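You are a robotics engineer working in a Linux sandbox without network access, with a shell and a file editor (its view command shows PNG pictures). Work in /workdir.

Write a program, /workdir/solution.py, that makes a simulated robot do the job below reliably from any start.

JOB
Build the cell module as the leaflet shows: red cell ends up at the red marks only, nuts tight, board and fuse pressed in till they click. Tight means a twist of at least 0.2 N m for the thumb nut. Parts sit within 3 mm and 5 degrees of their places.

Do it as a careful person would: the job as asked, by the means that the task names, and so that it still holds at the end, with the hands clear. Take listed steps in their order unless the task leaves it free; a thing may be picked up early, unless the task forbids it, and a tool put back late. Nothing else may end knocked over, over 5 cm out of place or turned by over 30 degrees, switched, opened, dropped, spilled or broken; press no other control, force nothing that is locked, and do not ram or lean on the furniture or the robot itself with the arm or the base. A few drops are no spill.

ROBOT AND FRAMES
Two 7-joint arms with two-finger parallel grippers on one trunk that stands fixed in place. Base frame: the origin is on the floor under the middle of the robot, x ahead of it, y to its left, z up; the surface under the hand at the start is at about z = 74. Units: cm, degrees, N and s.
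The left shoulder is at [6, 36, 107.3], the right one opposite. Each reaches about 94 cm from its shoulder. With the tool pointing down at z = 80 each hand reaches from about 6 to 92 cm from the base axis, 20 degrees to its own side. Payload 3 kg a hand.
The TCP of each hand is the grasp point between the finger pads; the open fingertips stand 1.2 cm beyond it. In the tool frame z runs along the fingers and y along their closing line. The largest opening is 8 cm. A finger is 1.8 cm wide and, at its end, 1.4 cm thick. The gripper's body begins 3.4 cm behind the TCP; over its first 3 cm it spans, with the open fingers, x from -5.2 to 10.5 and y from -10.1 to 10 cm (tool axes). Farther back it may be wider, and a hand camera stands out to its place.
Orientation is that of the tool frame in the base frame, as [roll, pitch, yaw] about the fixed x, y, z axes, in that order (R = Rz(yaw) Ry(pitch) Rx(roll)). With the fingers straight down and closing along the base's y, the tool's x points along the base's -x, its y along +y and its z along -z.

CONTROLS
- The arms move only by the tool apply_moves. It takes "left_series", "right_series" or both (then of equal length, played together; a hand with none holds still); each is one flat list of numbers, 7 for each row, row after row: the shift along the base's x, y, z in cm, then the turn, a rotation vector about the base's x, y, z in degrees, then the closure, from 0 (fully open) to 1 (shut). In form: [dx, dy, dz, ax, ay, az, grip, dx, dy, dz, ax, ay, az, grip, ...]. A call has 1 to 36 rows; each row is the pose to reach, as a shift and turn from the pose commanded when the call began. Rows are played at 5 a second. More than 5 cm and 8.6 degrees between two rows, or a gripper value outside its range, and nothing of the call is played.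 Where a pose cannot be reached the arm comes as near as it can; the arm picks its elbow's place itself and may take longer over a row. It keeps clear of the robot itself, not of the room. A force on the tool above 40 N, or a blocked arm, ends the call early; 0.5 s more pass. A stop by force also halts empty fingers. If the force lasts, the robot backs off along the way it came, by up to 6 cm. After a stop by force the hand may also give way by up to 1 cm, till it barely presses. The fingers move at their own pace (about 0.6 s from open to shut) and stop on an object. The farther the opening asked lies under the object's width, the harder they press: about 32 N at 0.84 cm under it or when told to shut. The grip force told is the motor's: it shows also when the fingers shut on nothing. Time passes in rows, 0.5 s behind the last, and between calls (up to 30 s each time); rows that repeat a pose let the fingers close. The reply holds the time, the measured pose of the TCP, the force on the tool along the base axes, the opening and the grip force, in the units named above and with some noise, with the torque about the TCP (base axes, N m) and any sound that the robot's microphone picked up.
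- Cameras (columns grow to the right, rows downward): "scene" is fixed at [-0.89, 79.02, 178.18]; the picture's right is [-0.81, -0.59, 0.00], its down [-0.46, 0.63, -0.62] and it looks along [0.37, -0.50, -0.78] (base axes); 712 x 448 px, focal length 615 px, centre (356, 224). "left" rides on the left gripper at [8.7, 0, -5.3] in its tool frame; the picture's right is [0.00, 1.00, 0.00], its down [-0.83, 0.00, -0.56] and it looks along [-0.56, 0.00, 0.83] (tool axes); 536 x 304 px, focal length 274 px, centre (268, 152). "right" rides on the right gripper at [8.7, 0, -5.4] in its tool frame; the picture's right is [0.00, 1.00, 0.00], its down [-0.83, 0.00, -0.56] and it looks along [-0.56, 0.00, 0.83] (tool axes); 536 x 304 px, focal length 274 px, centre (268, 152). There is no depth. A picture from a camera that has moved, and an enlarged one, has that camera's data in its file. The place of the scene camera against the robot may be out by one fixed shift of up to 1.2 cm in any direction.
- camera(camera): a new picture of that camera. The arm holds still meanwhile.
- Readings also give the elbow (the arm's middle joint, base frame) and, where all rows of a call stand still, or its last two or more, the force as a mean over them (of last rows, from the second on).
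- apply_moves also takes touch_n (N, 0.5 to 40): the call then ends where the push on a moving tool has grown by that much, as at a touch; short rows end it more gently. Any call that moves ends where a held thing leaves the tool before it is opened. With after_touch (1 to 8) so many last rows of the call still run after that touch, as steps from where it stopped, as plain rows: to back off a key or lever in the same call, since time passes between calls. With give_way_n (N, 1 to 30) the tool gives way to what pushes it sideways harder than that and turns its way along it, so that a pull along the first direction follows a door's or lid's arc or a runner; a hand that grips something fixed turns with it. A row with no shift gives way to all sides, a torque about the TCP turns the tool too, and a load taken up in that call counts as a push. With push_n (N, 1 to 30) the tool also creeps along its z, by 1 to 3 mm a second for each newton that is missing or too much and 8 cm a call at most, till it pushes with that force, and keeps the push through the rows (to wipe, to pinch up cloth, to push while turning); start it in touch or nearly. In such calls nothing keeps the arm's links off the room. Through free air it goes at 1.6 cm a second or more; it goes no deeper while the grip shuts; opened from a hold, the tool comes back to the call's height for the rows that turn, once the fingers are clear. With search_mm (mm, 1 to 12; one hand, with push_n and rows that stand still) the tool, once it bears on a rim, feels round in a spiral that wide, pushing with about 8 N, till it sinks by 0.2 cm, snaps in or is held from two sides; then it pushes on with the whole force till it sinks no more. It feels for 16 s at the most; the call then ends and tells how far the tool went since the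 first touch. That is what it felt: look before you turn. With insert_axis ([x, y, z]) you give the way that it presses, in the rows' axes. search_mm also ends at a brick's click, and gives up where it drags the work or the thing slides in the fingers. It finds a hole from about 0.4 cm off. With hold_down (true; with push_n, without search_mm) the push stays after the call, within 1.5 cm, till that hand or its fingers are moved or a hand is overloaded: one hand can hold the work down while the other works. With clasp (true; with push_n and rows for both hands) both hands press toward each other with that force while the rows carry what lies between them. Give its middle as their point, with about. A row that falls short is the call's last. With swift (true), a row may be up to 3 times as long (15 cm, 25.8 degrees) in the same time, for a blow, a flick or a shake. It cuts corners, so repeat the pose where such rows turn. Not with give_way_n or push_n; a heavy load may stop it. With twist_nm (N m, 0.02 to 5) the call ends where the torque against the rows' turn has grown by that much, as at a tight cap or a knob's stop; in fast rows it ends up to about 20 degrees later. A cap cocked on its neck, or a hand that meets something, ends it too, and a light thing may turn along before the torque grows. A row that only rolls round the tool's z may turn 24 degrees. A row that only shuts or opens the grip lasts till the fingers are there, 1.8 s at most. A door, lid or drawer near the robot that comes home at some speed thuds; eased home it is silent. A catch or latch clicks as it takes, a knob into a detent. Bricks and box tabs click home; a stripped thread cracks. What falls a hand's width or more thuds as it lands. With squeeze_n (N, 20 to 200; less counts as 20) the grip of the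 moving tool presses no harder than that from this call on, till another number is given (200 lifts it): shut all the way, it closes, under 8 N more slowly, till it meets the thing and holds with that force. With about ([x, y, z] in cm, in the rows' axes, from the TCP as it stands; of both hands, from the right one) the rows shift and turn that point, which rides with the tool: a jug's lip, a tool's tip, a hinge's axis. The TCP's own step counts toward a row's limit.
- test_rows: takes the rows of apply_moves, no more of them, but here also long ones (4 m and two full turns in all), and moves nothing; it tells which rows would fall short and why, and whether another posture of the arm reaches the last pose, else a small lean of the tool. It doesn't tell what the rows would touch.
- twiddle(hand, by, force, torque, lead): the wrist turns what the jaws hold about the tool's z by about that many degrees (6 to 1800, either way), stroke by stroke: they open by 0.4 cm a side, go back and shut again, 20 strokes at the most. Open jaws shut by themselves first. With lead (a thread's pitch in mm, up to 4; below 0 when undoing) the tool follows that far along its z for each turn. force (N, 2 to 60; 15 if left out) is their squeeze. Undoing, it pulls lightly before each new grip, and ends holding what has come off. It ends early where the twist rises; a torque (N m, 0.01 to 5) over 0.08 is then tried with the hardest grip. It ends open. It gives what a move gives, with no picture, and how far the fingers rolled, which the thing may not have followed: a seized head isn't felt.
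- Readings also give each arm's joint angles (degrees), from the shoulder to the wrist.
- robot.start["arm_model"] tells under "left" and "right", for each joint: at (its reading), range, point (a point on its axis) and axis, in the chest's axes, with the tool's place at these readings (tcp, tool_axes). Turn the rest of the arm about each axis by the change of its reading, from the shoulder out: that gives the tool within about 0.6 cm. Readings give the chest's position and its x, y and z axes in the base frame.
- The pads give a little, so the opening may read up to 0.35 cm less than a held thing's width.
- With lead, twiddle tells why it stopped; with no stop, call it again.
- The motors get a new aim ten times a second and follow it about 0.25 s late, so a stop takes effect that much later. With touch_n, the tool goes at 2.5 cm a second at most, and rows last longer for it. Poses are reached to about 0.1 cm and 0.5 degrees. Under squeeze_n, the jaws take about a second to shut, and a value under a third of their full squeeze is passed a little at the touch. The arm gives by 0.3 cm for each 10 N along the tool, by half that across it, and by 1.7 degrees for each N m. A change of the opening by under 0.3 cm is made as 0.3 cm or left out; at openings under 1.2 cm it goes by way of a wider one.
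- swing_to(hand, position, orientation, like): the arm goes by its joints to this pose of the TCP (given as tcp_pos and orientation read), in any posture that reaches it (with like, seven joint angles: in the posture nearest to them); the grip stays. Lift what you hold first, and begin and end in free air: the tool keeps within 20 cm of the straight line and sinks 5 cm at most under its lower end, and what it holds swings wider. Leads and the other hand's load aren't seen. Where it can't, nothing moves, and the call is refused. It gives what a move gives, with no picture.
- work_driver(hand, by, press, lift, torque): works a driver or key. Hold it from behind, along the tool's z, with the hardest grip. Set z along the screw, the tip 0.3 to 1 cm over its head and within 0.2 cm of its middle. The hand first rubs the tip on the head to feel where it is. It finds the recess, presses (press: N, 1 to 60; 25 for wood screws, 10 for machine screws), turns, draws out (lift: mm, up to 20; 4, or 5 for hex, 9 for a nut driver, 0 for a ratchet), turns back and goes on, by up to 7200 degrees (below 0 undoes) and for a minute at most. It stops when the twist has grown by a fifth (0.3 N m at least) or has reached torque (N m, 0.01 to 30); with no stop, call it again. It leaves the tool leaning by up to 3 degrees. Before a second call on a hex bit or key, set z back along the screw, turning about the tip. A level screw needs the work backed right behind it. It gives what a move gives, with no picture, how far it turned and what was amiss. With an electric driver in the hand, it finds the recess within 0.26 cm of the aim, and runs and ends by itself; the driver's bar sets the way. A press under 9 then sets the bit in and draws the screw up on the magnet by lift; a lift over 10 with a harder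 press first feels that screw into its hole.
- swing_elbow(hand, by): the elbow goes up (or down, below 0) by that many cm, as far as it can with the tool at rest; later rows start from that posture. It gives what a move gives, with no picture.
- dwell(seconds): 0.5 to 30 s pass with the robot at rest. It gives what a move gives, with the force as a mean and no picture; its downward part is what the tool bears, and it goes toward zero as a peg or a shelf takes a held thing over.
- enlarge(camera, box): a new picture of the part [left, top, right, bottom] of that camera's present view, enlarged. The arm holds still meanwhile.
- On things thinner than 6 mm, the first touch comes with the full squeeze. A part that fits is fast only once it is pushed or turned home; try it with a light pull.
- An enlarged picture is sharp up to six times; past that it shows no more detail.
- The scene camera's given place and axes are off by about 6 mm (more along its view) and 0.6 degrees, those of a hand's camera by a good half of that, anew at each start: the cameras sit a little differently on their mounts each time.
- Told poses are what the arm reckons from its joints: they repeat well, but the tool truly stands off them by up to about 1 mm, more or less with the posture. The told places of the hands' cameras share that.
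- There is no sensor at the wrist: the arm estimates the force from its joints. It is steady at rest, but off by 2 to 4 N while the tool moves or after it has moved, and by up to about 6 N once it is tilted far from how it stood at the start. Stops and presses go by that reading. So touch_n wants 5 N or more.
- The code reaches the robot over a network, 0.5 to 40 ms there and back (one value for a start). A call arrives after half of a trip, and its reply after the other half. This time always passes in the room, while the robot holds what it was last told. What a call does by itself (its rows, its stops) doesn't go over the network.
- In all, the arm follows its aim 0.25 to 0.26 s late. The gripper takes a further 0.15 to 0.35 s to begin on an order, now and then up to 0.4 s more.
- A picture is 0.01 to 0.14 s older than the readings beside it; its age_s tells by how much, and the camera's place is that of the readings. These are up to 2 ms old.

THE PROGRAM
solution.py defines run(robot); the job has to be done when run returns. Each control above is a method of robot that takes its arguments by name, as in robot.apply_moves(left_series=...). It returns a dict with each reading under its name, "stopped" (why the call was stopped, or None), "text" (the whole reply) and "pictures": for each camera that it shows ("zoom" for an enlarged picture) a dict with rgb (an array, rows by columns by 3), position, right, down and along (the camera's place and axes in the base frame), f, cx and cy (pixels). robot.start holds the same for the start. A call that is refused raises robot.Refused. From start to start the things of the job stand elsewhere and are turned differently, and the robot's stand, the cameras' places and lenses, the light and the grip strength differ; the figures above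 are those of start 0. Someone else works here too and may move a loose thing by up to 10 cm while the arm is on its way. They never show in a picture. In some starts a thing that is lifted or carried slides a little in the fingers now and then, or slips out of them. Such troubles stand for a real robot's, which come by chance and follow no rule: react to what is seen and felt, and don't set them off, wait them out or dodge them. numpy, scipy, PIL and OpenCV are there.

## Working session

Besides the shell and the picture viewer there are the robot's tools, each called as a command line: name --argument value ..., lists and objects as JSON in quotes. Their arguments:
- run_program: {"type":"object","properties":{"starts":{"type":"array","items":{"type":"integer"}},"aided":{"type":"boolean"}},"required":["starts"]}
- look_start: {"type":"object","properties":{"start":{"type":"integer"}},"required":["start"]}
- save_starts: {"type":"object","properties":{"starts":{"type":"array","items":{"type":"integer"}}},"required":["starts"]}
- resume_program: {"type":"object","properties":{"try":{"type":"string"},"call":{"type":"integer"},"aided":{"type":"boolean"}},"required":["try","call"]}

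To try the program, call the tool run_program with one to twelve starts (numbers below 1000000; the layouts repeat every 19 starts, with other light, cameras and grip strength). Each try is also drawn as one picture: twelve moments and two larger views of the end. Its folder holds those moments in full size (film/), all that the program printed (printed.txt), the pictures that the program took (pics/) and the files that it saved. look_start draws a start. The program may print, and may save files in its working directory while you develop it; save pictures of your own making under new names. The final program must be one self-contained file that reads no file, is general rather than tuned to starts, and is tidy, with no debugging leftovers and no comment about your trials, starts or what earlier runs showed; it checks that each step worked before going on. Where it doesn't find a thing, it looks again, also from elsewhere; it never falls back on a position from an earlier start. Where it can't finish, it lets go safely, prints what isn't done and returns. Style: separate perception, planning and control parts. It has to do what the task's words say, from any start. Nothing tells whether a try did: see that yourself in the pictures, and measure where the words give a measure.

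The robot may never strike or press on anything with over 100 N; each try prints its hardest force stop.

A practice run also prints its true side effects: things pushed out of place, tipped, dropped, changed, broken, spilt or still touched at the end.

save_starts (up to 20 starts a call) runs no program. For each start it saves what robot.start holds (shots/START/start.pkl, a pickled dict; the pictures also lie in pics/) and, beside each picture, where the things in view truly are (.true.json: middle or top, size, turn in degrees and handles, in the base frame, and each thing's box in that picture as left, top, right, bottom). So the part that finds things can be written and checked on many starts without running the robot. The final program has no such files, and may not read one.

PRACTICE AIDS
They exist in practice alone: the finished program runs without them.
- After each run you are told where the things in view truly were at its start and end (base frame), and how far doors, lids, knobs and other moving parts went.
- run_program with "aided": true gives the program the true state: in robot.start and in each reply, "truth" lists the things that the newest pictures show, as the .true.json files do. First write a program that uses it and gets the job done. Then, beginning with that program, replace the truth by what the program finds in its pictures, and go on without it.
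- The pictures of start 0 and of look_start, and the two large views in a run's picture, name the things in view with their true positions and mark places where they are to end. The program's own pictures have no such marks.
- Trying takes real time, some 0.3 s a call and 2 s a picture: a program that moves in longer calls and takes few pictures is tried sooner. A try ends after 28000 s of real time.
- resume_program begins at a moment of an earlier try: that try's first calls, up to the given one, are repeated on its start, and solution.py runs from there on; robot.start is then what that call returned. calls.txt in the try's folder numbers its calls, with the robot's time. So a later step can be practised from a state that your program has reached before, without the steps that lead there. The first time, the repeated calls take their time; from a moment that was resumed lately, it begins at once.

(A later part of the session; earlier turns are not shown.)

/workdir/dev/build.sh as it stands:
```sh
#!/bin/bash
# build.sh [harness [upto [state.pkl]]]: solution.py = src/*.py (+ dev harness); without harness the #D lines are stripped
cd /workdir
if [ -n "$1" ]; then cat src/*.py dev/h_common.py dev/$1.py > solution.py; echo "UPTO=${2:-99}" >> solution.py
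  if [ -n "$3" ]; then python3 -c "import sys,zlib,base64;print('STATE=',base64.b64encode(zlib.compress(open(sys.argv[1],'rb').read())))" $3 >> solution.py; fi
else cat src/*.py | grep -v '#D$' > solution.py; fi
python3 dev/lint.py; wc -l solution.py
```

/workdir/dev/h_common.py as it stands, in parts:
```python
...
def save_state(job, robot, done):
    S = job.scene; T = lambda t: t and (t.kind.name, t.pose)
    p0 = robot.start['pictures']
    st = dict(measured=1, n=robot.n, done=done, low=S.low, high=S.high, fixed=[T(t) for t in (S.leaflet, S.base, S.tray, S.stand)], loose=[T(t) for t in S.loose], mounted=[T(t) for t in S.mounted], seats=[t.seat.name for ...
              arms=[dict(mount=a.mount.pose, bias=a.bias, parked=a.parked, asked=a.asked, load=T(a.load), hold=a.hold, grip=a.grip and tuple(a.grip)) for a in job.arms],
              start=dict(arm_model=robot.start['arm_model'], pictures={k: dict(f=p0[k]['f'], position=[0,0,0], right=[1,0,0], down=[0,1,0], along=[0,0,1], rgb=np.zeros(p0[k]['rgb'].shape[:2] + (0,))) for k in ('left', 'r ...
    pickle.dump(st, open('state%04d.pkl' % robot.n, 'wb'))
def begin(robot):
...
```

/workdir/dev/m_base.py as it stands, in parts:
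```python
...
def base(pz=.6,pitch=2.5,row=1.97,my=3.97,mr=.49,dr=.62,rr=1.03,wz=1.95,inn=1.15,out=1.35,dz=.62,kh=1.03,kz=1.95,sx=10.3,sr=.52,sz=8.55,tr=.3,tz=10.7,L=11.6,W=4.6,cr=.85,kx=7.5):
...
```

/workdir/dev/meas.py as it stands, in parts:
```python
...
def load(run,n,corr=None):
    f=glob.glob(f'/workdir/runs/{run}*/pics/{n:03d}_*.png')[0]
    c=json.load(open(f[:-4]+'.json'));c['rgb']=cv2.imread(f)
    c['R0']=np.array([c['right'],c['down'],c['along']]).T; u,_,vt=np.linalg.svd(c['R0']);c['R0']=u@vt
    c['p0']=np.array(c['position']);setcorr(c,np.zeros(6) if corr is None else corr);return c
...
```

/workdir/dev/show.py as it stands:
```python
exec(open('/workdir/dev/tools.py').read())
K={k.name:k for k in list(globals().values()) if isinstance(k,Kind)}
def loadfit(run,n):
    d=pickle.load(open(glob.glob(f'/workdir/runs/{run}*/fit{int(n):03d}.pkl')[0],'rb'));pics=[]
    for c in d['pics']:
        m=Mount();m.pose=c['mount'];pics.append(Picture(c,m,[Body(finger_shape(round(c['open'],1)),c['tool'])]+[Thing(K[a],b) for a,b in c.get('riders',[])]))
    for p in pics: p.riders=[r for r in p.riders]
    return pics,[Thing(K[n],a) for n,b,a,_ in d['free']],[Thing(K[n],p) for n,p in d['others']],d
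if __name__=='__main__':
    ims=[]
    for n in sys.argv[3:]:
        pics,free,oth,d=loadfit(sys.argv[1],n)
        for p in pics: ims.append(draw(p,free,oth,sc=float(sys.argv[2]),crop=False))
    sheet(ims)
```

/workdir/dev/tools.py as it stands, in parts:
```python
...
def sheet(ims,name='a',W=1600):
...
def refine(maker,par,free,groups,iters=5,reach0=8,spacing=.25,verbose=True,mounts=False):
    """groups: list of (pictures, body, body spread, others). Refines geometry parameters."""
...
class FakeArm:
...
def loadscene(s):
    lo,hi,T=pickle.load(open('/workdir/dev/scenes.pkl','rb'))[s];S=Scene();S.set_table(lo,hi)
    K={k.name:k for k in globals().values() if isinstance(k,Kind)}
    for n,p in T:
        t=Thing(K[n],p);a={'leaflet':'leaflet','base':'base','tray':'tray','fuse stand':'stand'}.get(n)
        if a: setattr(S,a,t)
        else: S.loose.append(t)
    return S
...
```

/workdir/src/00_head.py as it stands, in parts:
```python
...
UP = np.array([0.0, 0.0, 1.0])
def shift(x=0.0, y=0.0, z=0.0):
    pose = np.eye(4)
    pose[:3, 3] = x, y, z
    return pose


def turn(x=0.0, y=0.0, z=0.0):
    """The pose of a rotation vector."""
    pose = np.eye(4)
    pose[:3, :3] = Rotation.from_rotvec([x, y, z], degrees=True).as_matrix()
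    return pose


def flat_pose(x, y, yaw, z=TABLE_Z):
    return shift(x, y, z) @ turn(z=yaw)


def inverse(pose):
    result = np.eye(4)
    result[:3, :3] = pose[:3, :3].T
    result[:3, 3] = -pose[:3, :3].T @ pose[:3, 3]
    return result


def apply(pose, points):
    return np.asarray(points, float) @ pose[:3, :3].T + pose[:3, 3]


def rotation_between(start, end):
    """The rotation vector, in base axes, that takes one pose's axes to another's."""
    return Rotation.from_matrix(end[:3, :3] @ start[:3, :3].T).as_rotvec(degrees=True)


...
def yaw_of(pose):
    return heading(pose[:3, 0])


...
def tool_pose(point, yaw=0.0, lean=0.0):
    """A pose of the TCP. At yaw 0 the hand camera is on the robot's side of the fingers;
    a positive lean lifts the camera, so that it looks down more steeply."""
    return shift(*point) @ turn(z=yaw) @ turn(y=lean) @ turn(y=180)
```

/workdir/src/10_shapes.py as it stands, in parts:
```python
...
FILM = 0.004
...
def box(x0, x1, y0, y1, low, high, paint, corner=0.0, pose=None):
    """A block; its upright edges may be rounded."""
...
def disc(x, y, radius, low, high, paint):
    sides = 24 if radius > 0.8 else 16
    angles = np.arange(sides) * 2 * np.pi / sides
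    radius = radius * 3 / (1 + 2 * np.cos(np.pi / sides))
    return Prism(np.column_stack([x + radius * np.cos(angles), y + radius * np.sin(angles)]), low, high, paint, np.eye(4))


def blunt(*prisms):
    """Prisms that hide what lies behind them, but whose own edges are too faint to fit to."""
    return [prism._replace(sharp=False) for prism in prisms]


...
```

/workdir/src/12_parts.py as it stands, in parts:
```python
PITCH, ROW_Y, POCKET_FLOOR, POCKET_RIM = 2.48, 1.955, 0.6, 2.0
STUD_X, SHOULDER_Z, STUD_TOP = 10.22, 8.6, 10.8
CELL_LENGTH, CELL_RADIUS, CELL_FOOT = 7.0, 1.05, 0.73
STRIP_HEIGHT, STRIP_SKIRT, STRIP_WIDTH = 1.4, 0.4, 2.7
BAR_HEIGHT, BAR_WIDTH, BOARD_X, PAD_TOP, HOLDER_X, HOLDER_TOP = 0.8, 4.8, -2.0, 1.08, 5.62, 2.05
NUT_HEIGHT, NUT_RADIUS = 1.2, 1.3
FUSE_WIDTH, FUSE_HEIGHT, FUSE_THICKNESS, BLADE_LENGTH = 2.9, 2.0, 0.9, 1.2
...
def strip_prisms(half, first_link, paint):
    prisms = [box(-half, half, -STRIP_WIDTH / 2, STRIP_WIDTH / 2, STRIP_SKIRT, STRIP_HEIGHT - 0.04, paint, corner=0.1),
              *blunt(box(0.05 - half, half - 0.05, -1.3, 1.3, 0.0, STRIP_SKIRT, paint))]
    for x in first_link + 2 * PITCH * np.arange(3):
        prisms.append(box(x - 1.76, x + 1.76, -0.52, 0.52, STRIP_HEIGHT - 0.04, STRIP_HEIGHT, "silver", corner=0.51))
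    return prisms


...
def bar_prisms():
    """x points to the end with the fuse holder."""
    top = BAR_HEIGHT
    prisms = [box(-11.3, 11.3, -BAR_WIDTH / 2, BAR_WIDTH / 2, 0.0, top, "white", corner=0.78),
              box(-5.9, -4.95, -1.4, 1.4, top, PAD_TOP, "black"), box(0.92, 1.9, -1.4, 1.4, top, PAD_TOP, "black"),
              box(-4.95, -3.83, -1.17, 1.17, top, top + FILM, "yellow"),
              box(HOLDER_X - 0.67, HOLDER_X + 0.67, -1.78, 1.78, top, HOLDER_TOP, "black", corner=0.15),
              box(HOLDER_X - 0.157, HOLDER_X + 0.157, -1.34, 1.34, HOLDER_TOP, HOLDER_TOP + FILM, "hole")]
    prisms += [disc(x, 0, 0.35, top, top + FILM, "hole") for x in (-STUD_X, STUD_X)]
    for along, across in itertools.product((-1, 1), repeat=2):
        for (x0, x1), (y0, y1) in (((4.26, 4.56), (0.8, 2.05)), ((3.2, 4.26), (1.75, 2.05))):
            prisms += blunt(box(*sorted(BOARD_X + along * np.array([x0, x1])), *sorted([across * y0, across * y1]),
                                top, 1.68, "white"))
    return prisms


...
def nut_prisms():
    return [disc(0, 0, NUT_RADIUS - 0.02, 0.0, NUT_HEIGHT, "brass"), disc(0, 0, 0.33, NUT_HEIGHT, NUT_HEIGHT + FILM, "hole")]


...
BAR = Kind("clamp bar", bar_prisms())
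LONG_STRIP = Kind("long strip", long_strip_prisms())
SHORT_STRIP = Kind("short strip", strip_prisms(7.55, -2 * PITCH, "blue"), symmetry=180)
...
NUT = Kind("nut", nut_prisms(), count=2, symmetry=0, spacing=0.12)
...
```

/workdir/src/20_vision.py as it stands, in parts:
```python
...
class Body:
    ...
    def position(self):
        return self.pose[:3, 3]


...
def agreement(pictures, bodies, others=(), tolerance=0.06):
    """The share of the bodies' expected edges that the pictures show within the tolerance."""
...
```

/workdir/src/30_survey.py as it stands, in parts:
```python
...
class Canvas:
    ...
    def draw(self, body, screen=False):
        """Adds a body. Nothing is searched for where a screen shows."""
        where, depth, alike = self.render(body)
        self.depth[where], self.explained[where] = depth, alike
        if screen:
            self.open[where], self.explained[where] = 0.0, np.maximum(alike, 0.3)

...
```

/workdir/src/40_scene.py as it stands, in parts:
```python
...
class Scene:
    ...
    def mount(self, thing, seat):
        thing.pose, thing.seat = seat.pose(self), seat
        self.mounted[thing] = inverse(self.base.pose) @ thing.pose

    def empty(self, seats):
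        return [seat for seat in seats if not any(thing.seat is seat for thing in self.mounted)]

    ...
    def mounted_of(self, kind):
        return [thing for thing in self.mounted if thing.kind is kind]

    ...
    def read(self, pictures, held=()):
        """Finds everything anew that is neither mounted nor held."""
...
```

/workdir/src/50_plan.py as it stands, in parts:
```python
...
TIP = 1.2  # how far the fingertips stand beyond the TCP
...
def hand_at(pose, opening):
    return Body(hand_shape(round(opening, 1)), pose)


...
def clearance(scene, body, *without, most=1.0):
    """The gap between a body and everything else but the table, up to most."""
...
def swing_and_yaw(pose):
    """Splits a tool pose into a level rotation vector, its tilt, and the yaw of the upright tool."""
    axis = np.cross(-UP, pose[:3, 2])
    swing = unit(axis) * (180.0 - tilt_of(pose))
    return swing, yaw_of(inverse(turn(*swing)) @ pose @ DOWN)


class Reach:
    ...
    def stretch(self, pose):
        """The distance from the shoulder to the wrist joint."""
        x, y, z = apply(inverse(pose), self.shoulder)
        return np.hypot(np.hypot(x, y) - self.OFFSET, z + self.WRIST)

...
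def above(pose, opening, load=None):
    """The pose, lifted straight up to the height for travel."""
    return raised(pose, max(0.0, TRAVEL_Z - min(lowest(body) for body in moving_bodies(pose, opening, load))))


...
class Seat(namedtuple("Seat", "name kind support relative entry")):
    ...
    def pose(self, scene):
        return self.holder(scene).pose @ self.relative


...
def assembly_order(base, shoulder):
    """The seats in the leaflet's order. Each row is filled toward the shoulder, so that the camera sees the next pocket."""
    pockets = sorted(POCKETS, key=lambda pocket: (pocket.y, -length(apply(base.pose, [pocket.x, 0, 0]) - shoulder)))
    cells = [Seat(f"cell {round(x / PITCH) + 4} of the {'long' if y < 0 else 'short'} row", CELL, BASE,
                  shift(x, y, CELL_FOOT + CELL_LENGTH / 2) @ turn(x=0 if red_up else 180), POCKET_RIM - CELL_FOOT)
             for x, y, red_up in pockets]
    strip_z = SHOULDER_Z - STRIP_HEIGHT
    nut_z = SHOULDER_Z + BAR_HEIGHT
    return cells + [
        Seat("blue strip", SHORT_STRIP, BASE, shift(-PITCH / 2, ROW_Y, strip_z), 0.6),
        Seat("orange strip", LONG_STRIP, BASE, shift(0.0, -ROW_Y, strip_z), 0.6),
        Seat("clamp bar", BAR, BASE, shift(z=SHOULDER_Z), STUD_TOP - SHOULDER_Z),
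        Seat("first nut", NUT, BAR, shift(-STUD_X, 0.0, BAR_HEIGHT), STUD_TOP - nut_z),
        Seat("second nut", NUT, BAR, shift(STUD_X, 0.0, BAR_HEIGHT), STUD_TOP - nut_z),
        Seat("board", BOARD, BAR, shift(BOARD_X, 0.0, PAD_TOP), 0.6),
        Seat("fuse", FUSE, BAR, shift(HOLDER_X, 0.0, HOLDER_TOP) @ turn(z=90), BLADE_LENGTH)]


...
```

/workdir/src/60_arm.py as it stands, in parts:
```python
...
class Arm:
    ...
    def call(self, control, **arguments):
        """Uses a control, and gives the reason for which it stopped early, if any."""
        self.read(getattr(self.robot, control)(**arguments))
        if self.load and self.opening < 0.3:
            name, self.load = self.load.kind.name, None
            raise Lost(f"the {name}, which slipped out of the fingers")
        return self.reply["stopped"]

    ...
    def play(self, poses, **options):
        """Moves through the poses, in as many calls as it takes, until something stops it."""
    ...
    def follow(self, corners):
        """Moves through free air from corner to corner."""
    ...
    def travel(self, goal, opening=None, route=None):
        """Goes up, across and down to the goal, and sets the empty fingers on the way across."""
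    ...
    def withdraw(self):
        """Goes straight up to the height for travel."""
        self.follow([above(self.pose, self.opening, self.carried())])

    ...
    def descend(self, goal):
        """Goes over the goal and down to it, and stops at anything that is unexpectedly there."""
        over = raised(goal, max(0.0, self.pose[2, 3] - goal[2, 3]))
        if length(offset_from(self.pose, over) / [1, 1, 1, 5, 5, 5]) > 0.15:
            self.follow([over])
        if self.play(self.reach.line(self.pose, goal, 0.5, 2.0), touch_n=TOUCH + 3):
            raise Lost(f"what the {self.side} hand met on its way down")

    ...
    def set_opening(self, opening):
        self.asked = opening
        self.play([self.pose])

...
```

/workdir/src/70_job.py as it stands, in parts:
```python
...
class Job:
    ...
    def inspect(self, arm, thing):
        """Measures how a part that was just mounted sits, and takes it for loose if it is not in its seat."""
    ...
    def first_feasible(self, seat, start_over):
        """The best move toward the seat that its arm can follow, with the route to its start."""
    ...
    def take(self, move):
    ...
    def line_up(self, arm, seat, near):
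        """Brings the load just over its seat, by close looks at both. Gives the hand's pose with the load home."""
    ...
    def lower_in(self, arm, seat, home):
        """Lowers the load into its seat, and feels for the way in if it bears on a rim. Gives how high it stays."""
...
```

View /workdir/v/a.png

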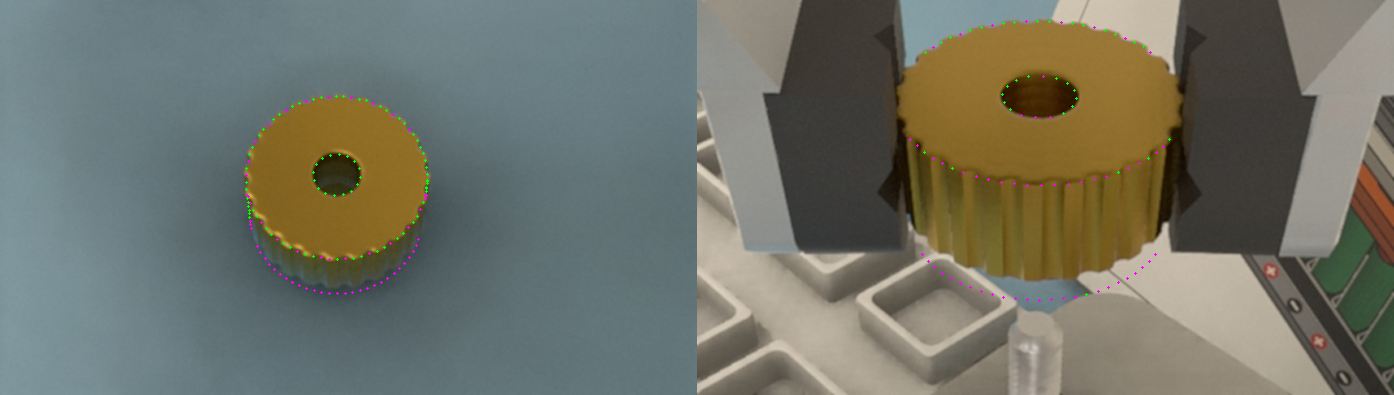

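```bash
cd /workdir; cat > dev/t_ref.py <<'EOF'
import sys;sys.argv=['x'];__name__='x'
exec(open('/workdir/dev/show.py').read())
def nut(r=1.28,lo=.4,hi=1.4,h=.33):
    return [disc(0,0,r,lo,hi,"brass"),disc(0,0,h,hi,hi+FILM,"hole")]+blunt(disc(0,0,.6,0,lo,"brass"))
G=[]
for n,sp in((1,[.3,.3,.005,.01,.01,.01]),(3,[.1,.03,.1,.3,.5,.01])):
    pics,free,oth,d=loadfit('022_start9',n);b=free[0]
    if n==1: b.pose=flat_pose(*b.position[:2],0)
    else: b.pose=b.pose@shift(z=-.2)
    G.append((pics,b,sp,oth))
par=dict(r=1.28,lo=.4,hi=1.4,h=.33)
refine(nut,par,['r','lo','h'],G,reach0=20,iters=8,spacing=.1)
for g in G: print(g[1].position,(inverse(g[0][0].riders[0].pose)@g[1].pose)[:3,3],agreement(g[0],[g[1]],g[3]))
ims=[draw(g[0][0],[g[1]],g[3],sc=1.2,crop=False) for g in G]
for n in (1,5,9,3,7,11):
    pics,free,oth,d=loadfit('021_start9',n);ims.append(draw(pics[0],free,oth,sc=1.2,crop=False))
sheet(ims,W=1300)
EOF
python3 dev/t_ref.py; grep -o '"name": "thumb nut"[^}]*}' shots/9/pics/*scene*.true.json | head -3;  python3 - <<'EOF'
import json,glob
for f in glob.glob('/workdir/shots/9/pics/*.true.json'):
    d=json.load(open(f)); d=d if isinstance(d,list) else d.get('things',d)
    for t in d:
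        if 'cell' not in t['name'] or 'holder' in t['name']: print(f[-25:],{k:v for k,v in t.items() if k!='box'})
EOF
```

```text
{'r': 1.268, 'lo': 0.466, 'hi': 1.4, 'h': 0.325} med err 0.63
[45.381 -4.972 73.997] [ 0.054  0.024 13.206] 0.8220640569395018
[58.866 -2.399 86.086] [0.163 0.002 1.365] 0.9381294964028778
/pics/000_scene.true.json {'name': 'battery base', 'centre': [60.4, -12.4, 79.4], 'size': [23.2, 9.2, 10.8], 'yaw': -82.0, 'tilt': 0, 'foot_top_z': [74.0, 84.8]}
/pics/000_scene.true.json {'name': 'long contact strip', 'centre': [42.2, -22.9, 74.7], 'size': [17.6, 2.7, 1.4], 'yaw': 98.0, 'tilt': 0, 'foot_top_z': [74.0, 75.4]}
/pics/000_scene.true.json {'name': 'short contact strip', 'centre': [46.5, -41.0, 74.7], 'size': [15.1, 2.7, 1.4], 'yaw': 131.0, 'tilt': 0, 'foot_top_z': [74.0, 75.4]}
/pics/000_right.true.json {'name': 'battery base', 'centre': [60.4, -12.4, 79.4], 'size': [23.2, 9.2, 10.8], 'yaw': -82.0, 'tilt': 0, 'foot_top_z': [74.0, 84.8]}
/pics/000_right.true.json {'name': 'long contact strip', 'centre': [42.2, -22.9, 74.7], 'size': [17.6, 2.7, 1.4], 'yaw': 98.0, 'tilt': 0, 'foot_top_z': [74.0, 75.4]}
/pics/000_right.true.json {'name': 'short contact strip', 'centre': [46.5, -41.0, 74.7], 'size': [15.1, 2.7, 1.4], 'yaw': 131.0, 'tilt': 0, 'foot_top_z': [74.0, 75.4]}
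9/pics/000_left.true.json {'name': 'battery base', 'centre': [60.4, -12.4, 79.4], 'size': [23.2, 9.2, 10.8], 'yaw': -82.0, 'tilt': 0, 'foot_top_z': [74.0, 84.8]}
9/pics/000_left.true.json {'name': 'long contact strip', 'centre': [42.2, -22.9, 74.7], 'size': [17.6, 2.7, 1.4], 'yaw': 98.0, 'tilt': 0, 'foot_top_z': [74.0, 75.4]}
9/pics/000_left.true.json {'name': 'short contact strip', 'centre': [46.5, -41.0, 74.7], 'size': [15.1, 2.7, 1.4], 'yaw': 131.0, 'tilt': 0, 'foot_top_z': [74.0, 75.4]}
```

View /workdir/v/a.png

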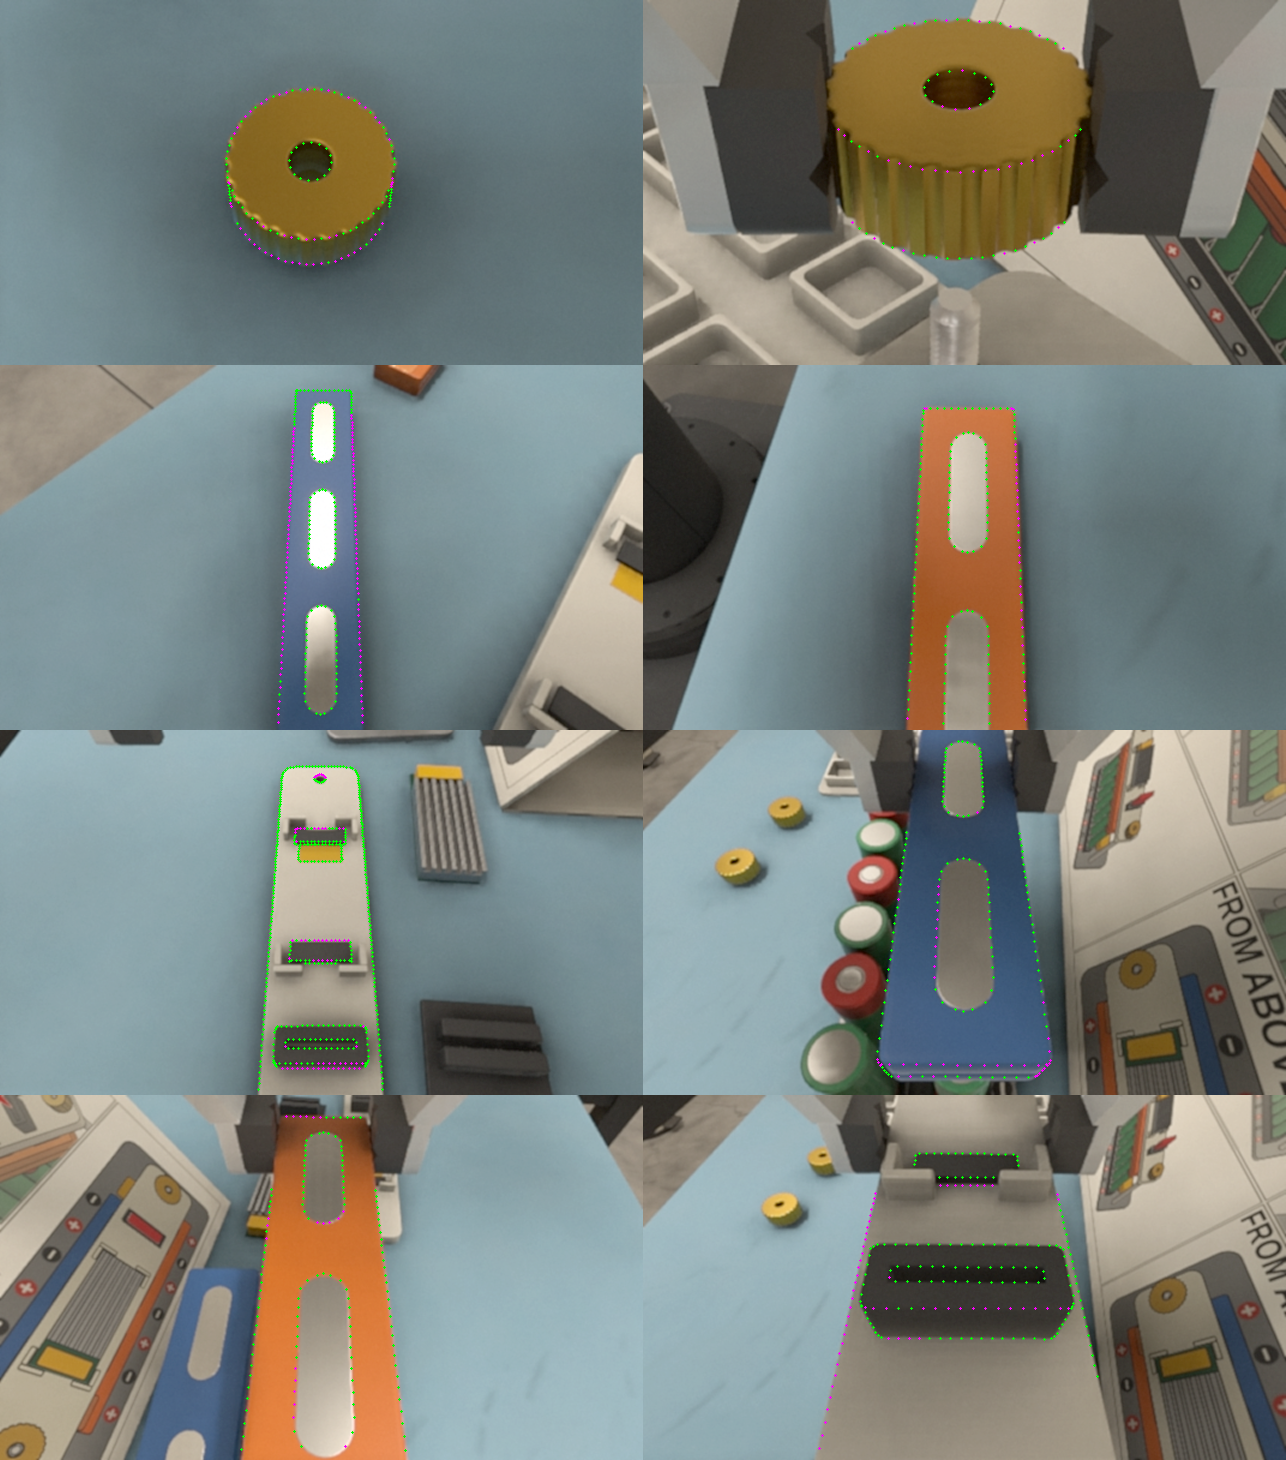

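```bash
cd /workdir; cat > dev/t_ref.py <<'EOF'
import sys;sys.argv=['x'];__name__='x'
exec(open('/workdir/dev/show.py').read())
def bar(hl=11.35,hw=2.4,top=.8,cr=.78,p0=-5.9,p1=-4.95,p2=.92,p3=1.9,pw=1.4,pt=1.08,y1=-3.83,yw=1.17,hx=5.62,hh=.67,hy=1.78,ht=2.1,sw=.157,sl=1.34,sx=10.22,sr=.35):
    prisms=[box(-hl,hl,-hw,hw,0.0,top,"white",corner=cr),box(p0,p1,-pw,pw,top,pt,"black"),box(p2,p3,-pw,pw,top,pt,"black"),
              box(p1,y1,-yw,yw,top,top+FILM,"yellow"),box(hx-hh,hx+hh,-hy,hy,top,ht,"black",corner=0.15),box(hx-sw,hx+sw,-sl,sl,ht,ht+FILM,"hole")]
    prisms+=[disc(x,0,sr,top,top+FILM,"hole") for x in(-sx,sx)]
    return prisms+BAR.shape.prisms[-8:]
import inspect
dfl=lambda f:{k:v.default for k,v in inspect.signature(f).parameters.items()}
G=[]
def grp(run,n,kind,sp,z=None):
    pics,free,oth,d=loadfit(run,n);b=[f for f in free if f.kind is kind][0];oth=oth+[f for f in free if f is not b]
    if z: b.pose=flat_pose(*b.position[:2],yaw_of(b.pose),z)
    return pics,b,sp,oth
G=[grp('021_start9',9,BAR,[.3,.3,.005,.02,.02,1],74),grp('021_start9',11,BAR,[.1,.03,.2,.3,1,.3]),grp('021_start9',12,BAR,[.3,.3,.1,.1,.1,1],82.6),grp('022_start9',2,BAR,[.3,.3,.1,.1,.1,1],82.6)]
par=dfl(bar);refine(bar,par,[k for k in par if k not in('hl',)],G,reach0=8,iters=8,spacing=.2)
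for g in G: print(g[1].position,rotation_between(turn(z=yaw_of(g[1].pose)),g[1].pose),yaw_of(g[1].pose),agreement(g[0],[g[1]],g[3]))
ims=[draw(p,[g[1]],g[3],sc=1.2,crop=False) for g in G[2:] for p in g[0]]
def strip(paint,half,first):
    def f(hl=half,hw=1.35,lo=0.0,hi=1.36,lx=first,ll=1.76,lw=.52,pi=PITCH,lh=1.4):
        return [box(-hl,hl,-hw,hw,lo,hi,paint,corner=.1)]+[box(x-ll,x+ll,-lw,lw,hi,lh,"silver",corner=lw-.01) for x in lx+2*pi*np.arange(3)]+(blunt(box(-8.3,-6.6,-.85,.85,hi,lh,"copper")) if half>8 else [])
    return f
for kind,f,ns in((SHORT_STRIP,strip('blue',7.55,-2*PITCH),(1,3,4,8,12)),(LONG_STRIP,strip('orange',8.8,-1.5*PITCH),(5,7,8,12))):
    G=[grp('021_start9',ns[0],kind,[.3,.3,.005,.02,.02,1],74),grp('021_start9',ns[1],kind,[.1,.03,.2,.3,1,.3])]+[grp('021_start9',n,kind,[.3,.3,.1,.2,.1,1],81.2) for n in ns[2:]]
    par=dfl(f);refine(f,par,[k for k in par if k not in('lh','lo')],G,reach0=6,iters=6,spacing=.2)
    for g in G: print(g[1].position,rotation_between(turn(z=yaw_of(g[1].pose)),g[1].pose),yaw_of(g[1].pose),agreement(g[0],[g[1]],g[3]))
    ims+=[draw(G[2][0][0],[G[2][1]],G[2][3],sc=1.2,crop=False)]
sheet(ims,W=1300)
EOF
python3 dev/t_ref.py
```

```text
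{'hl': 11.35, 'hw': 2.418, 'top': 0.932, 'cr': 0.796, 'p0': -5.94, 'p1': -4.984, 'p2': 0.895, 'p3': 1.866, 'pw': 1.387, 'pt': 1.144, 'y1': -3.901, 'yw': 1.139, 'hx': 5.585, 'hh': 0.664, 'hy': 1.77, 'ht': 2.116, 'sw': 0.165, 'sl': 1.354, 'sx': 10.145, 'sr': 0.282} med err 0.26
[ 57.78  -38.957  74.002] [ 0.004 -0.    -0.   ] -86.2929808264238 0.952994350282486
[ 60.281 -12.493  85.839] [0.898 1.174 0.01 ] -82.28769181485336 0.7909280500521375
[ 60.437 -12.33   82.501] [ 0.253 -0.218 -0.   ] -82.08868650680462 0.8034778965011524
[ 60.43  -12.399  82.486] [0.05  0.109 0.   ] -82.19479758859282 0.8873858640514034
{'hl': 7.544, 'hw': 1.37, 'lo': 0.0, 'hi': 1.353, 'lx': -4.952, 'll': 1.789, 'lw': 0.547, 'pi': 2.482, 'lh': 1.4} med err 0.3
[ 46.59  -40.94   74.003] [ 0.01   0.007 -0.   ] 130.94634075338567 0.6148409893992933
[ 62.175 -10.956  85.892] [-0.102  0.767  0.   ] 97.6200415717868 0.8315665488810365
[ 62.159 -10.822  81.178] [-0.073 -0.095  0.   ] -82.29542503415507 0.8397101449275364
[ 62.124 -10.827  81.164] [-0.047 -0.277  0.   ] -82.3383171804977 0.8053623188405797
[ 62.174 -10.804  81.175] [-0.001  0.002 -0.   ] -82.00137003004144 0.6260162601626016
{'hl': 8.789, 'hw': 1.379, 'lo': 0.0, 'hi': 1.678, 'lx': -3.766, 'll': 1.857, 'lw': 0.565, 'pi': 2.522, 'lh': 1.4} med err 0.46
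[ 42.246 -23.044  73.995] [-0.006 -0.002  0.   ] 97.78306631335676 0.9292929292929293
[ 58.521 -12.834  85.12 ] [-2.336 -1.211  0.019] -82.17396213823672 1.0
[ 58.523 -12.581  80.873] [ 0.093 -0.558 -0.   ] -82.02615895656356 0.702676493405741
[ 58.534 -12.568  80.811] [-0.022 -0.397  0.   ] -82.01574821865096 0.7206381534283776
```

View /workdir/v/a.png

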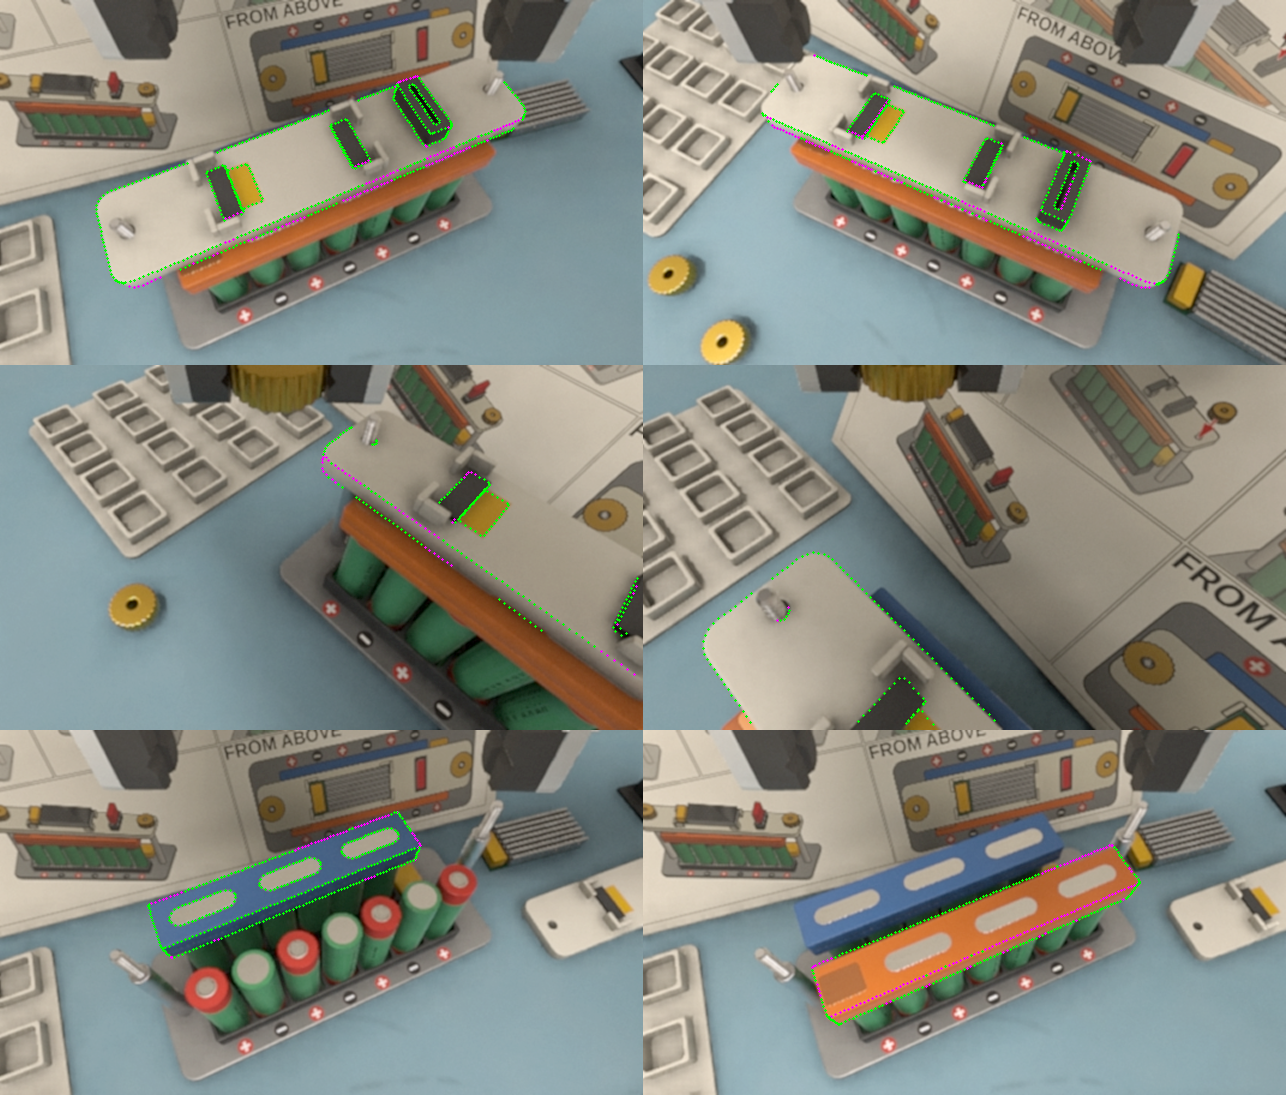

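```bash
cd /workdir; grep -h -o "sound [^N].*" runs/*/printed.txt | sort | uniq -c | head; grep -h -i -o ".\{30\}thud.\{30\}" runs/*/printed.txt | head -3
python3 - <<'EOF'
import re
p='src/12_parts.py';s=open(p).read()
s=s.replace("STUD_X, SHOULDER_Z, STUD_TOP = 10.22, 8.6, 10.8","STUD_X, BAR_Z, STUD_TOP, THREAD_LENGTH = 10.22, 8.52, 10.8, 0.64")
s=s.replace("STRIP_HEIGHT, STRIP_SKIRT, STRIP_WIDTH = 1.4, 0.4, 2.7","STRIP_HEIGHT, STRIP_WIDTH = 1.38, 2.72")
s=s.replace("= 0.8, 4.8, -2.0, 1.08, 5.62, 2.05","= 0.9, 4.82, -2.03, 1.13, 5.59, 2.1")
s=s.replace("NUT_HEIGHT, NUT_RADIUS = 1.2, 1.3","NUT_HEIGHT, NUT_RADIUS = 1.4, 1.27")
s=s.replace("SHOULDER_Z","BAR_Z")
s=s.replace('''    prisms = [box(-half, half, -STRIP_WIDTH / 2, STRIP_WIDTH / 2, STRIP_SKIRT, STRIP_HEIGHT - 0.04, paint, corner=0.1),
              *blunt(box(0.05 - half, half - 0.05, -1.3, 1.3, 0.0, STRIP_SKIRT, paint))]
''','''    prisms = [box(-half, half, -STRIP_WIDTH / 2, STRIP_WIDTH / 2, 0.0, STRIP_HEIGHT - 0.04, paint, corner=0.1)]
''')
s=s.replace("box(x - 1.76, x + 1.76, -0.52, 0.52, STRIP_HEIGHT - 0.04, STRIP_HEIGHT, \"silver\", corner=0.51)","box(x - 1.78, x + 1.78, -0.54, 0.54, STRIP_HEIGHT - 0.04, STRIP_HEIGHT, \"silver\", corner=0.53)")
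s=s.replace("box(-11.3, 11.3, -BAR_WIDTH / 2, BAR_WIDTH / 2, 0.0, top, \"white\", corner=0.78)","box(-11.35, 11.35, -BAR_WIDTH / 2, BAR_WIDTH / 2, 0.0, top, \"white\", corner=0.8)")
s=s.replace("box(-5.9, -4.95, -1.4, 1.4, top, PAD_TOP, \"black\"), box(0.92, 1.9, -1.4, 1.4, top, PAD_TOP, \"black\")","box(-5.94, -4.97, -1.39, 1.39, top, PAD_TOP, \"black\"), box(0.9, 1.87, -1.39, 1.39, top, PAD_TOP, \"black\")")
s=s.replace("box(-4.95, -3.83, -1.17, 1.17,","box(-4.97, -3.89, -1.15, 1.15,")
s=s.replace("HOLDER_X - 0.157, HOLDER_X + 0.157, -1.34, 1.34","HOLDER_X - 0.16, HOLDER_X + 0.16, -1.35, 1.35")
s=s.replace("top, 1.68, \"white\"","top, 1.74, \"white\"")
s=s.replace('''    return [disc(0, 0, NUT_RADIUS - 0.02, 0.0, NUT_HEIGHT, "brass"), disc(0, 0, 0.33, NUT_HEIGHT, NUT_HEIGHT + FILM, "hole")]''',
'''    return [disc(0, 0, NUT_RADIUS, 0.46, NUT_HEIGHT, "brass"), disc(0, 0, 0.33, NUT_HEIGHT, NUT_HEIGHT + FILM, "hole"),
            *blunt(disc(0, 0, 0.7, 0.0, 0.46, "brass"))]''')
open(p,'w').write(s)
p='src/50_plan.py';s=open(p).read()
s=s.replace("SHOULDER_Z","BAR_Z")
open(p,'w').write(s)
EOF
cat > dev/h3.py <<'EOF'
def run(robot):
    robot,job,done=begin(robot)
    def tr(arm):
        robot.camera(camera=arm.side); print('  T',[(t['name'][:9],t['centre'],t['yaw'],t['tilt']) for t in robot.last.get('truth',[]) if t['name'] in('thumb nut','clamp bar','battery base')])
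    def st(arm,tag): print(tag,'yaw %.1f'%swing_and_yaw(arm.pose)[1],arm.pose[:3,3]-home[:3,3],arm.reply[arm.side+'_wrist_force'],arm.reply[arm.side+'_moment'],arm.opening,arm.reply[arm.side+'_joint angles'][6],arm.reply.get('fingers rolled'),arm.reply.get('strokes'),arm.reply['time_s'])
    for b in job.scene.mounted_of(BAR)+job.scene.mounted_of(LONG_STRIP)+job.scene.mounted_of(SHORT_STRIP): job.scene.mount(b,b.seat)
    for k in range(2):
        seat=job.scene.empty(job.seats)[0]
        move=job.first_feasible(seat,False);arm=move.arm
        job.take(move);home=job.line_up(arm,seat,move.place);save_state(job,robot,0);print('call',robot.n)
        job.lower_in(arm,seat,home);st(arm,'on')
        nut,arm.load=arm.load,None;tr(arm)
        for j in range(2):
            t0=time.time();arm.call('twiddle',hand=arm.side,by=900,force=15,lead=1.0);st(arm,'twiddle %.0fs'%(time.time()-t0));tr(arm)
        arm.asked=4.0;arm.withdraw();job.scene.mount(nut,seat);save_state(job,robot,0);print('call',robot.n)
EOF
dev/build.sh h3 99 runs/021_start9/state0529.pkl
```

```text
1998 solution.py
```

resume_program --try "021_start9" --call 529 --aided true

```text
start 9: the program ran to its end; ended at 943 s after 61 calls; force stops 0; side effects: none; picture: runs/025_start9/film.png
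truly, at the start (base frame, cm): battery base middle [60.4, -12.4, 79.4], turned -82.0 degrees; battery cell middle [53.6, 27.3, 77.5], turned 33.0 degrees; battery cell middle [49.0, 10.9, 77.9], turned 142.0 degrees; battery cell middle [63.9, 12.3, 77.9], turned -171.0 degrees; battery cell middle [53.6, 15.3, 77.9], turned -124.0 degrees; battery cell middle [46.1, 31.9, 77.5], turned 157.0 degrees; battery cell middle [59.3, 7.8, 77.9], turned -30.0 degrees; battery cell middle [54.3, 7.3, 77.9], turned 17.0 degrees; battery cell middle [59.6, 31.1, 77.5], turned 133.0 degrees; battery cell middle [49.4, 6.9, 77.9], turned 111.0 degrees; battery cell middle [64.3, 8.3, 77.9], turned 158.0 degrees; battery cell middle [54.0, 11.3, 77.9], turned -155.0 degrees; battery cell middle [48.6, 14.8, 77.9], turned -108.0 degrees; battery cell middle [58.2, 19.8, 77.9], turned -61.0 degrees; long contact strip middle [42.2, -22.9, 74.7], turned 98.0 degrees; short contact strip middle [46.5, -41.0, 74.7], turned 131.0 degrees
truly, at the end (base frame, cm): battery base middle [60.4, -12.4, 79.4], turned -82.0 degrees; battery cell middle [57.5, -5.3, 78.2], turned -20.0 degrees; battery cell middle [58.4, -12.8, 78.2], turned 134.0 degrees; battery cell middle [59.5, -20.1, 78.2], turned 167.0 degrees; battery cell middle [59.1, -17.7, 78.2], turned -52.0 degrees; battery cell middle [58.1, -10.2, 78.2], turned 10.0 degrees; battery cell middle [57.8, -7.7, 78.2], turned -161.0 degrees; battery cell middle [58.8, -15.1, 78.2], turned -130.0 degrees; long contact strip middle [58.5, -12.7, 81.8], turned -83.0 degrees; clamp bar middle [60.4, -12.4, 83.6], turned -83.0 degrees; thumb nut middle [61.7, -22.5, 84.2], turned -99.0 degrees; thumb nut middle [59.1, -2.3, 84.2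], turned -108.0 degrees; protection board middle [64.6, -31.3, 74.6], turned -90.0 degrees; fuse middle [78.1, -49.7, 74.4], turned 82.0 degrees; module leaflet middle [77.9, -9.0, 87.3], turned -90.0 degrees; fuse block middle [65.0, -44.0, 74.8], turned -90.0 degrees
 120, 0.0, 0.0, 0.0, 0.0, 0.0) [-0.02 -0.05 -0.05]
  [2]  place clamp bar 2 0.79 [ 0.08  0.06  0.02  0.    0.01 -0.02]
  [3]  hold 0.94 [0.01 0.01 0.06] [-0.02 -0.67  0.  ]
call 552
   call 554 apply_moves STOP stopped in row 5 (right hand): touch | sound None
  seat True 0.58 [-2.3, 0.6, 1.6] [-0.02 -0.02]
on yaw 113.0 [-0.02 -0.02  0.58] [-2.3, 0.6, 1.6] [-0.02, -0.33, 0.12] 2.45 -55.6 None None 676.9
  T [('battery b', [60.4, -12.4, 79.4], -82.0, 0), ('clamp bar', [60.5, -12.4, 83.6], -82.0, 0), ('thumb nut', [46.4, 1.2, 74.7], -75.0, 0), ('thumb nut', [59.0, -2.3, 84.7], -108.0, 0)]
twiddle 37s yaw -67.5 [-0.06  0.1   0.37] [-2.0, 0.3, 0.9] [-0.07, -0.33, 0.06] 3.88 93.4 900.0 6 729.6
  T [('battery b', [60.4, -12.4, 79.4], -82.0, 0), ('clamp bar', [60.5, -12.4, 83.6], -82.0, 0), ('thumb nut', [46.4, 1.2, 74.7], -75.0, 0), ('thumb nut', [59.1, -2.3, 84.5], 72.0, 0)]
twiddle 46s yaw -67.7 [-0.05  0.01  0.11] [-1.2, 1.6, 1.0] [-0.02, -0.19, 0.03] 3.88 93.1 900.0 6 790.4
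  T [('battery b', [60.4, -12.4, 79.4], -82.0, 0), ('clamp bar', [60.5, -12.4, 83.6], -82.0, 0), ('thumb nut', [46.4, 1.2, 74.7], -75.0, 0), ('thumb nut', [59.1, -2.3, 84.2], -108.0, 0)]
call 560
  [4]  look nut 1 strange 0.0 share 0.82 [-0.17  0.02  0.01] [46.33  1.2  73.98] 0
  gripped right 2.48 [0.  0.  1.4] (None, 2.54, 45, 0.0, 0.0, 0.0, 0.0, 0.0) [ 0.04 -0.01  0.04]
  [5]  place clamp bar 2 0.74 [-0.03 -0.05  0.04  0.    0.02 -0.23]
  [6]  hold 0.94 [ 0.05  0.   -0.  ] [-0.    0.08  0.01]
call 582
   call 584 apply_moves STOP stopped in row 5 (right hand): touch | sound None
  seat True 0.53 [-2.2, 0.5, 1.1] [-0.06  0.04]
on yaw 22.7 [-0.06  0.04  0.53] [-2.2, 0.5, 1.1] [-0.14, -0.31, 0.14] 2.48 -9.4 None None 818.1
  T [('battery b', [60.4, -12.4, 79.4], -82.0, 0), ('clamp bar', [60.5, -12.4, 83.6], -82.0, 0), ('thumb nut', [61.8, -22.5, 84.7], -98.0, 0), ('thumb nut', [59.1, -2.3, 84.2], -108.0, 0)]
twiddle 56s yaw 21.9 [-0.04 -0.    0.28] [0.4, 1.2, 1.2] [-0.07, 0.02, -0.01] 3.88 -7.1 900.0 7 879.7
  T [('battery b', [60.4, -12.4, 79.4], -82.0, 0), ('clamp bar', [60.5, -12.4, 83.6], -82.0, 0), ('thumb nut', [61.8, -22.5, 84.5], 82.0, 0), ('thumb nut', [59.1, -2.3, 84.2], -108.0, 0)]
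twiddle 60s yaw 21.8 [-0.05 -0.    0.04] [-1.7, 1.7, 0.3] [-0.06, -0.26, 0.01] 3.88 -7.6 900.0 7 942.1
  T [('battery b', [60.4, -12.4, 79.4], -82.0, 0), ('clamp bar', [60.4, -12.4, 83.6], -83.0, 0), ('thumb nut', [61.7, -22.5, 84.2], -99.0, 0), ('thumb nut', [59.1, -2.3, 84.2], -108.0, 0)]
call 590
```

```bash
cd /workdir; cat > dev/t_x.py <<'EOF'
exec(open('/workdir/dev/tools.py').read())
arms=[FakeArm('left'),FakeArm('right')]
for s in range(19):
    S=loadscene(s);out=[]
    for x in(-STUD_X,STUD_X):
        p=apply(S.base.pose,[x,0,BAR_Z+BAR_HEIGHT+TIP+.25]);S.loose=[]
        out.append((min(clearance(S,hand_at(tool_pose(p,y),4.0),S.base,most=8) for y in range(0,360,10)),*[max(a.reach.stretch(tool_pose(p,y)) for y in (0,90)) for a in arms],*p[:2]))
    print(s,np.round(out[0],1),np.round(out[1],1))
EOF
python3 dev/t_x.py
```

```text
0 [ 5.7 40.5 56.5 49.4 12.8] [ 5.5 52.9 43.2 49.5 -7.7]
1 [  8.   58.   45.9  54.2 -10.2] [ 8.  45.6 57.8 53.9 10.2]
2 [ 6.7 49.6 51.9 53.4  1.9] [  8.   60.7  38.2  49.5 -18.2]
3 [  5.8  65.4  36.4  49.5 -24.1] [ 3.6 52.  47.3 51.9 -3.8]
4 [ 5.8 56.1 64.3 64.5  7.8] [  4.4  68.3  55.5  65.9 -12.6]
5 [ 5.  55.6 66.9 65.4 11. ] [ 6.3 64.8 55.  63.9 -9.4]
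6 [ 8.  49.4 39.8 45.1 -7.1] [ 4.8 63.5 58.2 65.4 -5.1]
7 [ 4.8 56.7 65.7 65.5  8.7] [  8.   61.8  49.9  58.9 -10.6]
8 [  8.   66.8  44.3  56.6 -20.1] [ 3.8 57.6 57.3 61.6 -0.3]
9 [ 6.3 56.4 53.9 58.8 -2.2] [  4.   71.9  48.5  61.7 -22.4]
10 [ 4.1 47.4 59.9 56.2 10.8] [ 3.7 59.4 48.4 56.7 -9.6]
11 [ 5.4 52.9 58.3 59.2  4.8] [  6.3  65.   47.7  58.7 -15.7]
12 [ 3.9 62.8 59.1 65.6 -3.5] [  5.8  74.5  50.4  63.9 -23.9]
13 [ 8.  45.9 40.2 43.2 -4.1] [ 1.  60.9 57.5 63.6 -3.2]
14 [ 8.  41.  48.8 45.6  5.9] [  7.5  56.5  37.8  47.3 -14.5]
15 [ 7.4 48.1 52.2 52.6  3.3] [  8.   61.1  40.5  51.5 -17.1]
16 [ 4.5 64.6 58.  65.9 -6.4] [  3.7  78.8  52.9  67.  -26.8]
17 [ 4.9 46.7 59.4 55.5 10.9] [ 4.4 58.8 47.7 55.9 -9.5]
18 [ 7.6 57.2 58.9 62.3  1.6] [  6.2  71.1  51.9  64.1 -18.8]
```

```bash
cd /workdir; cat > dev/h3.py <<'EOF'
def run(robot):
    robot,job,done=begin(robot);arm=job.arms[1]
    def tr(arm):
        robot.camera(camera=arm.side); print('  T',[(t['name'][:9],t['centre'],t['yaw'],t['tilt']) for t in robot.last.get('truth',[]) if t['name'] in('thumb nut','clamp bar','battery base')])
    def st(arm,tag): print(tag,'yaw %.1f'%swing_and_yaw(arm.pose)[1],arm.pose[:3,3]-home[:3,3],arm.reply[arm.side+'_wrist_force'],arm.reply[arm.side+'_moment'],arm.opening,arm.reply.get('fingers rolled'),arm.reply.get('strokes'),arm.reply['time_s'])
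    for k,nut in enumerate(job.scene.mounted_of(NUT)[::-1]):
        home=tool_pose(nut.position+1.5*UP,60.0)
        arm.travel(above(home,4.0),4.0);arm.descend(home);tr(arm)
        if k==0:
            arm.call('twiddle',hand=arm.side,by=720,force=15,lead=1.0,torque=0.4);st(arm,'twiddle');tr(arm)
            arm.asked=4.0;arm.follow([tool_pose(arm.pose[:3,3],60.0)])
            arm.set_opening(0.0);p=arm.pose;st(arm,'shut')
            for j in range(1,9):
                arm.play([p@turn(z=10*j)]*3);st(arm,'roll %d'%(10*j))
                if j%2==0: tr(arm)
                if arm.reply[arm.side+'_moment'][2]>0.5: break
        else:
            for j in range(8):
                arm.set_opening(0.0);p=arm.pose
                s=arm.play([p@turn(z=8*i) for i in range(1,16)],twist_nm=0.3);st(arm,'stroke');tr(arm)
                if s: break
                arm.set_opening(4.0);arm.follow([p])
        arm.set_opening(4.0);st(arm,'open');tr(arm);arm.withdraw()
    save_state(job,robot,0);print('call',robot.n)
EOF
dev/build.sh h3 99 runs/025_start9/state0590.pkl
```

```text
2007 solution.py
```

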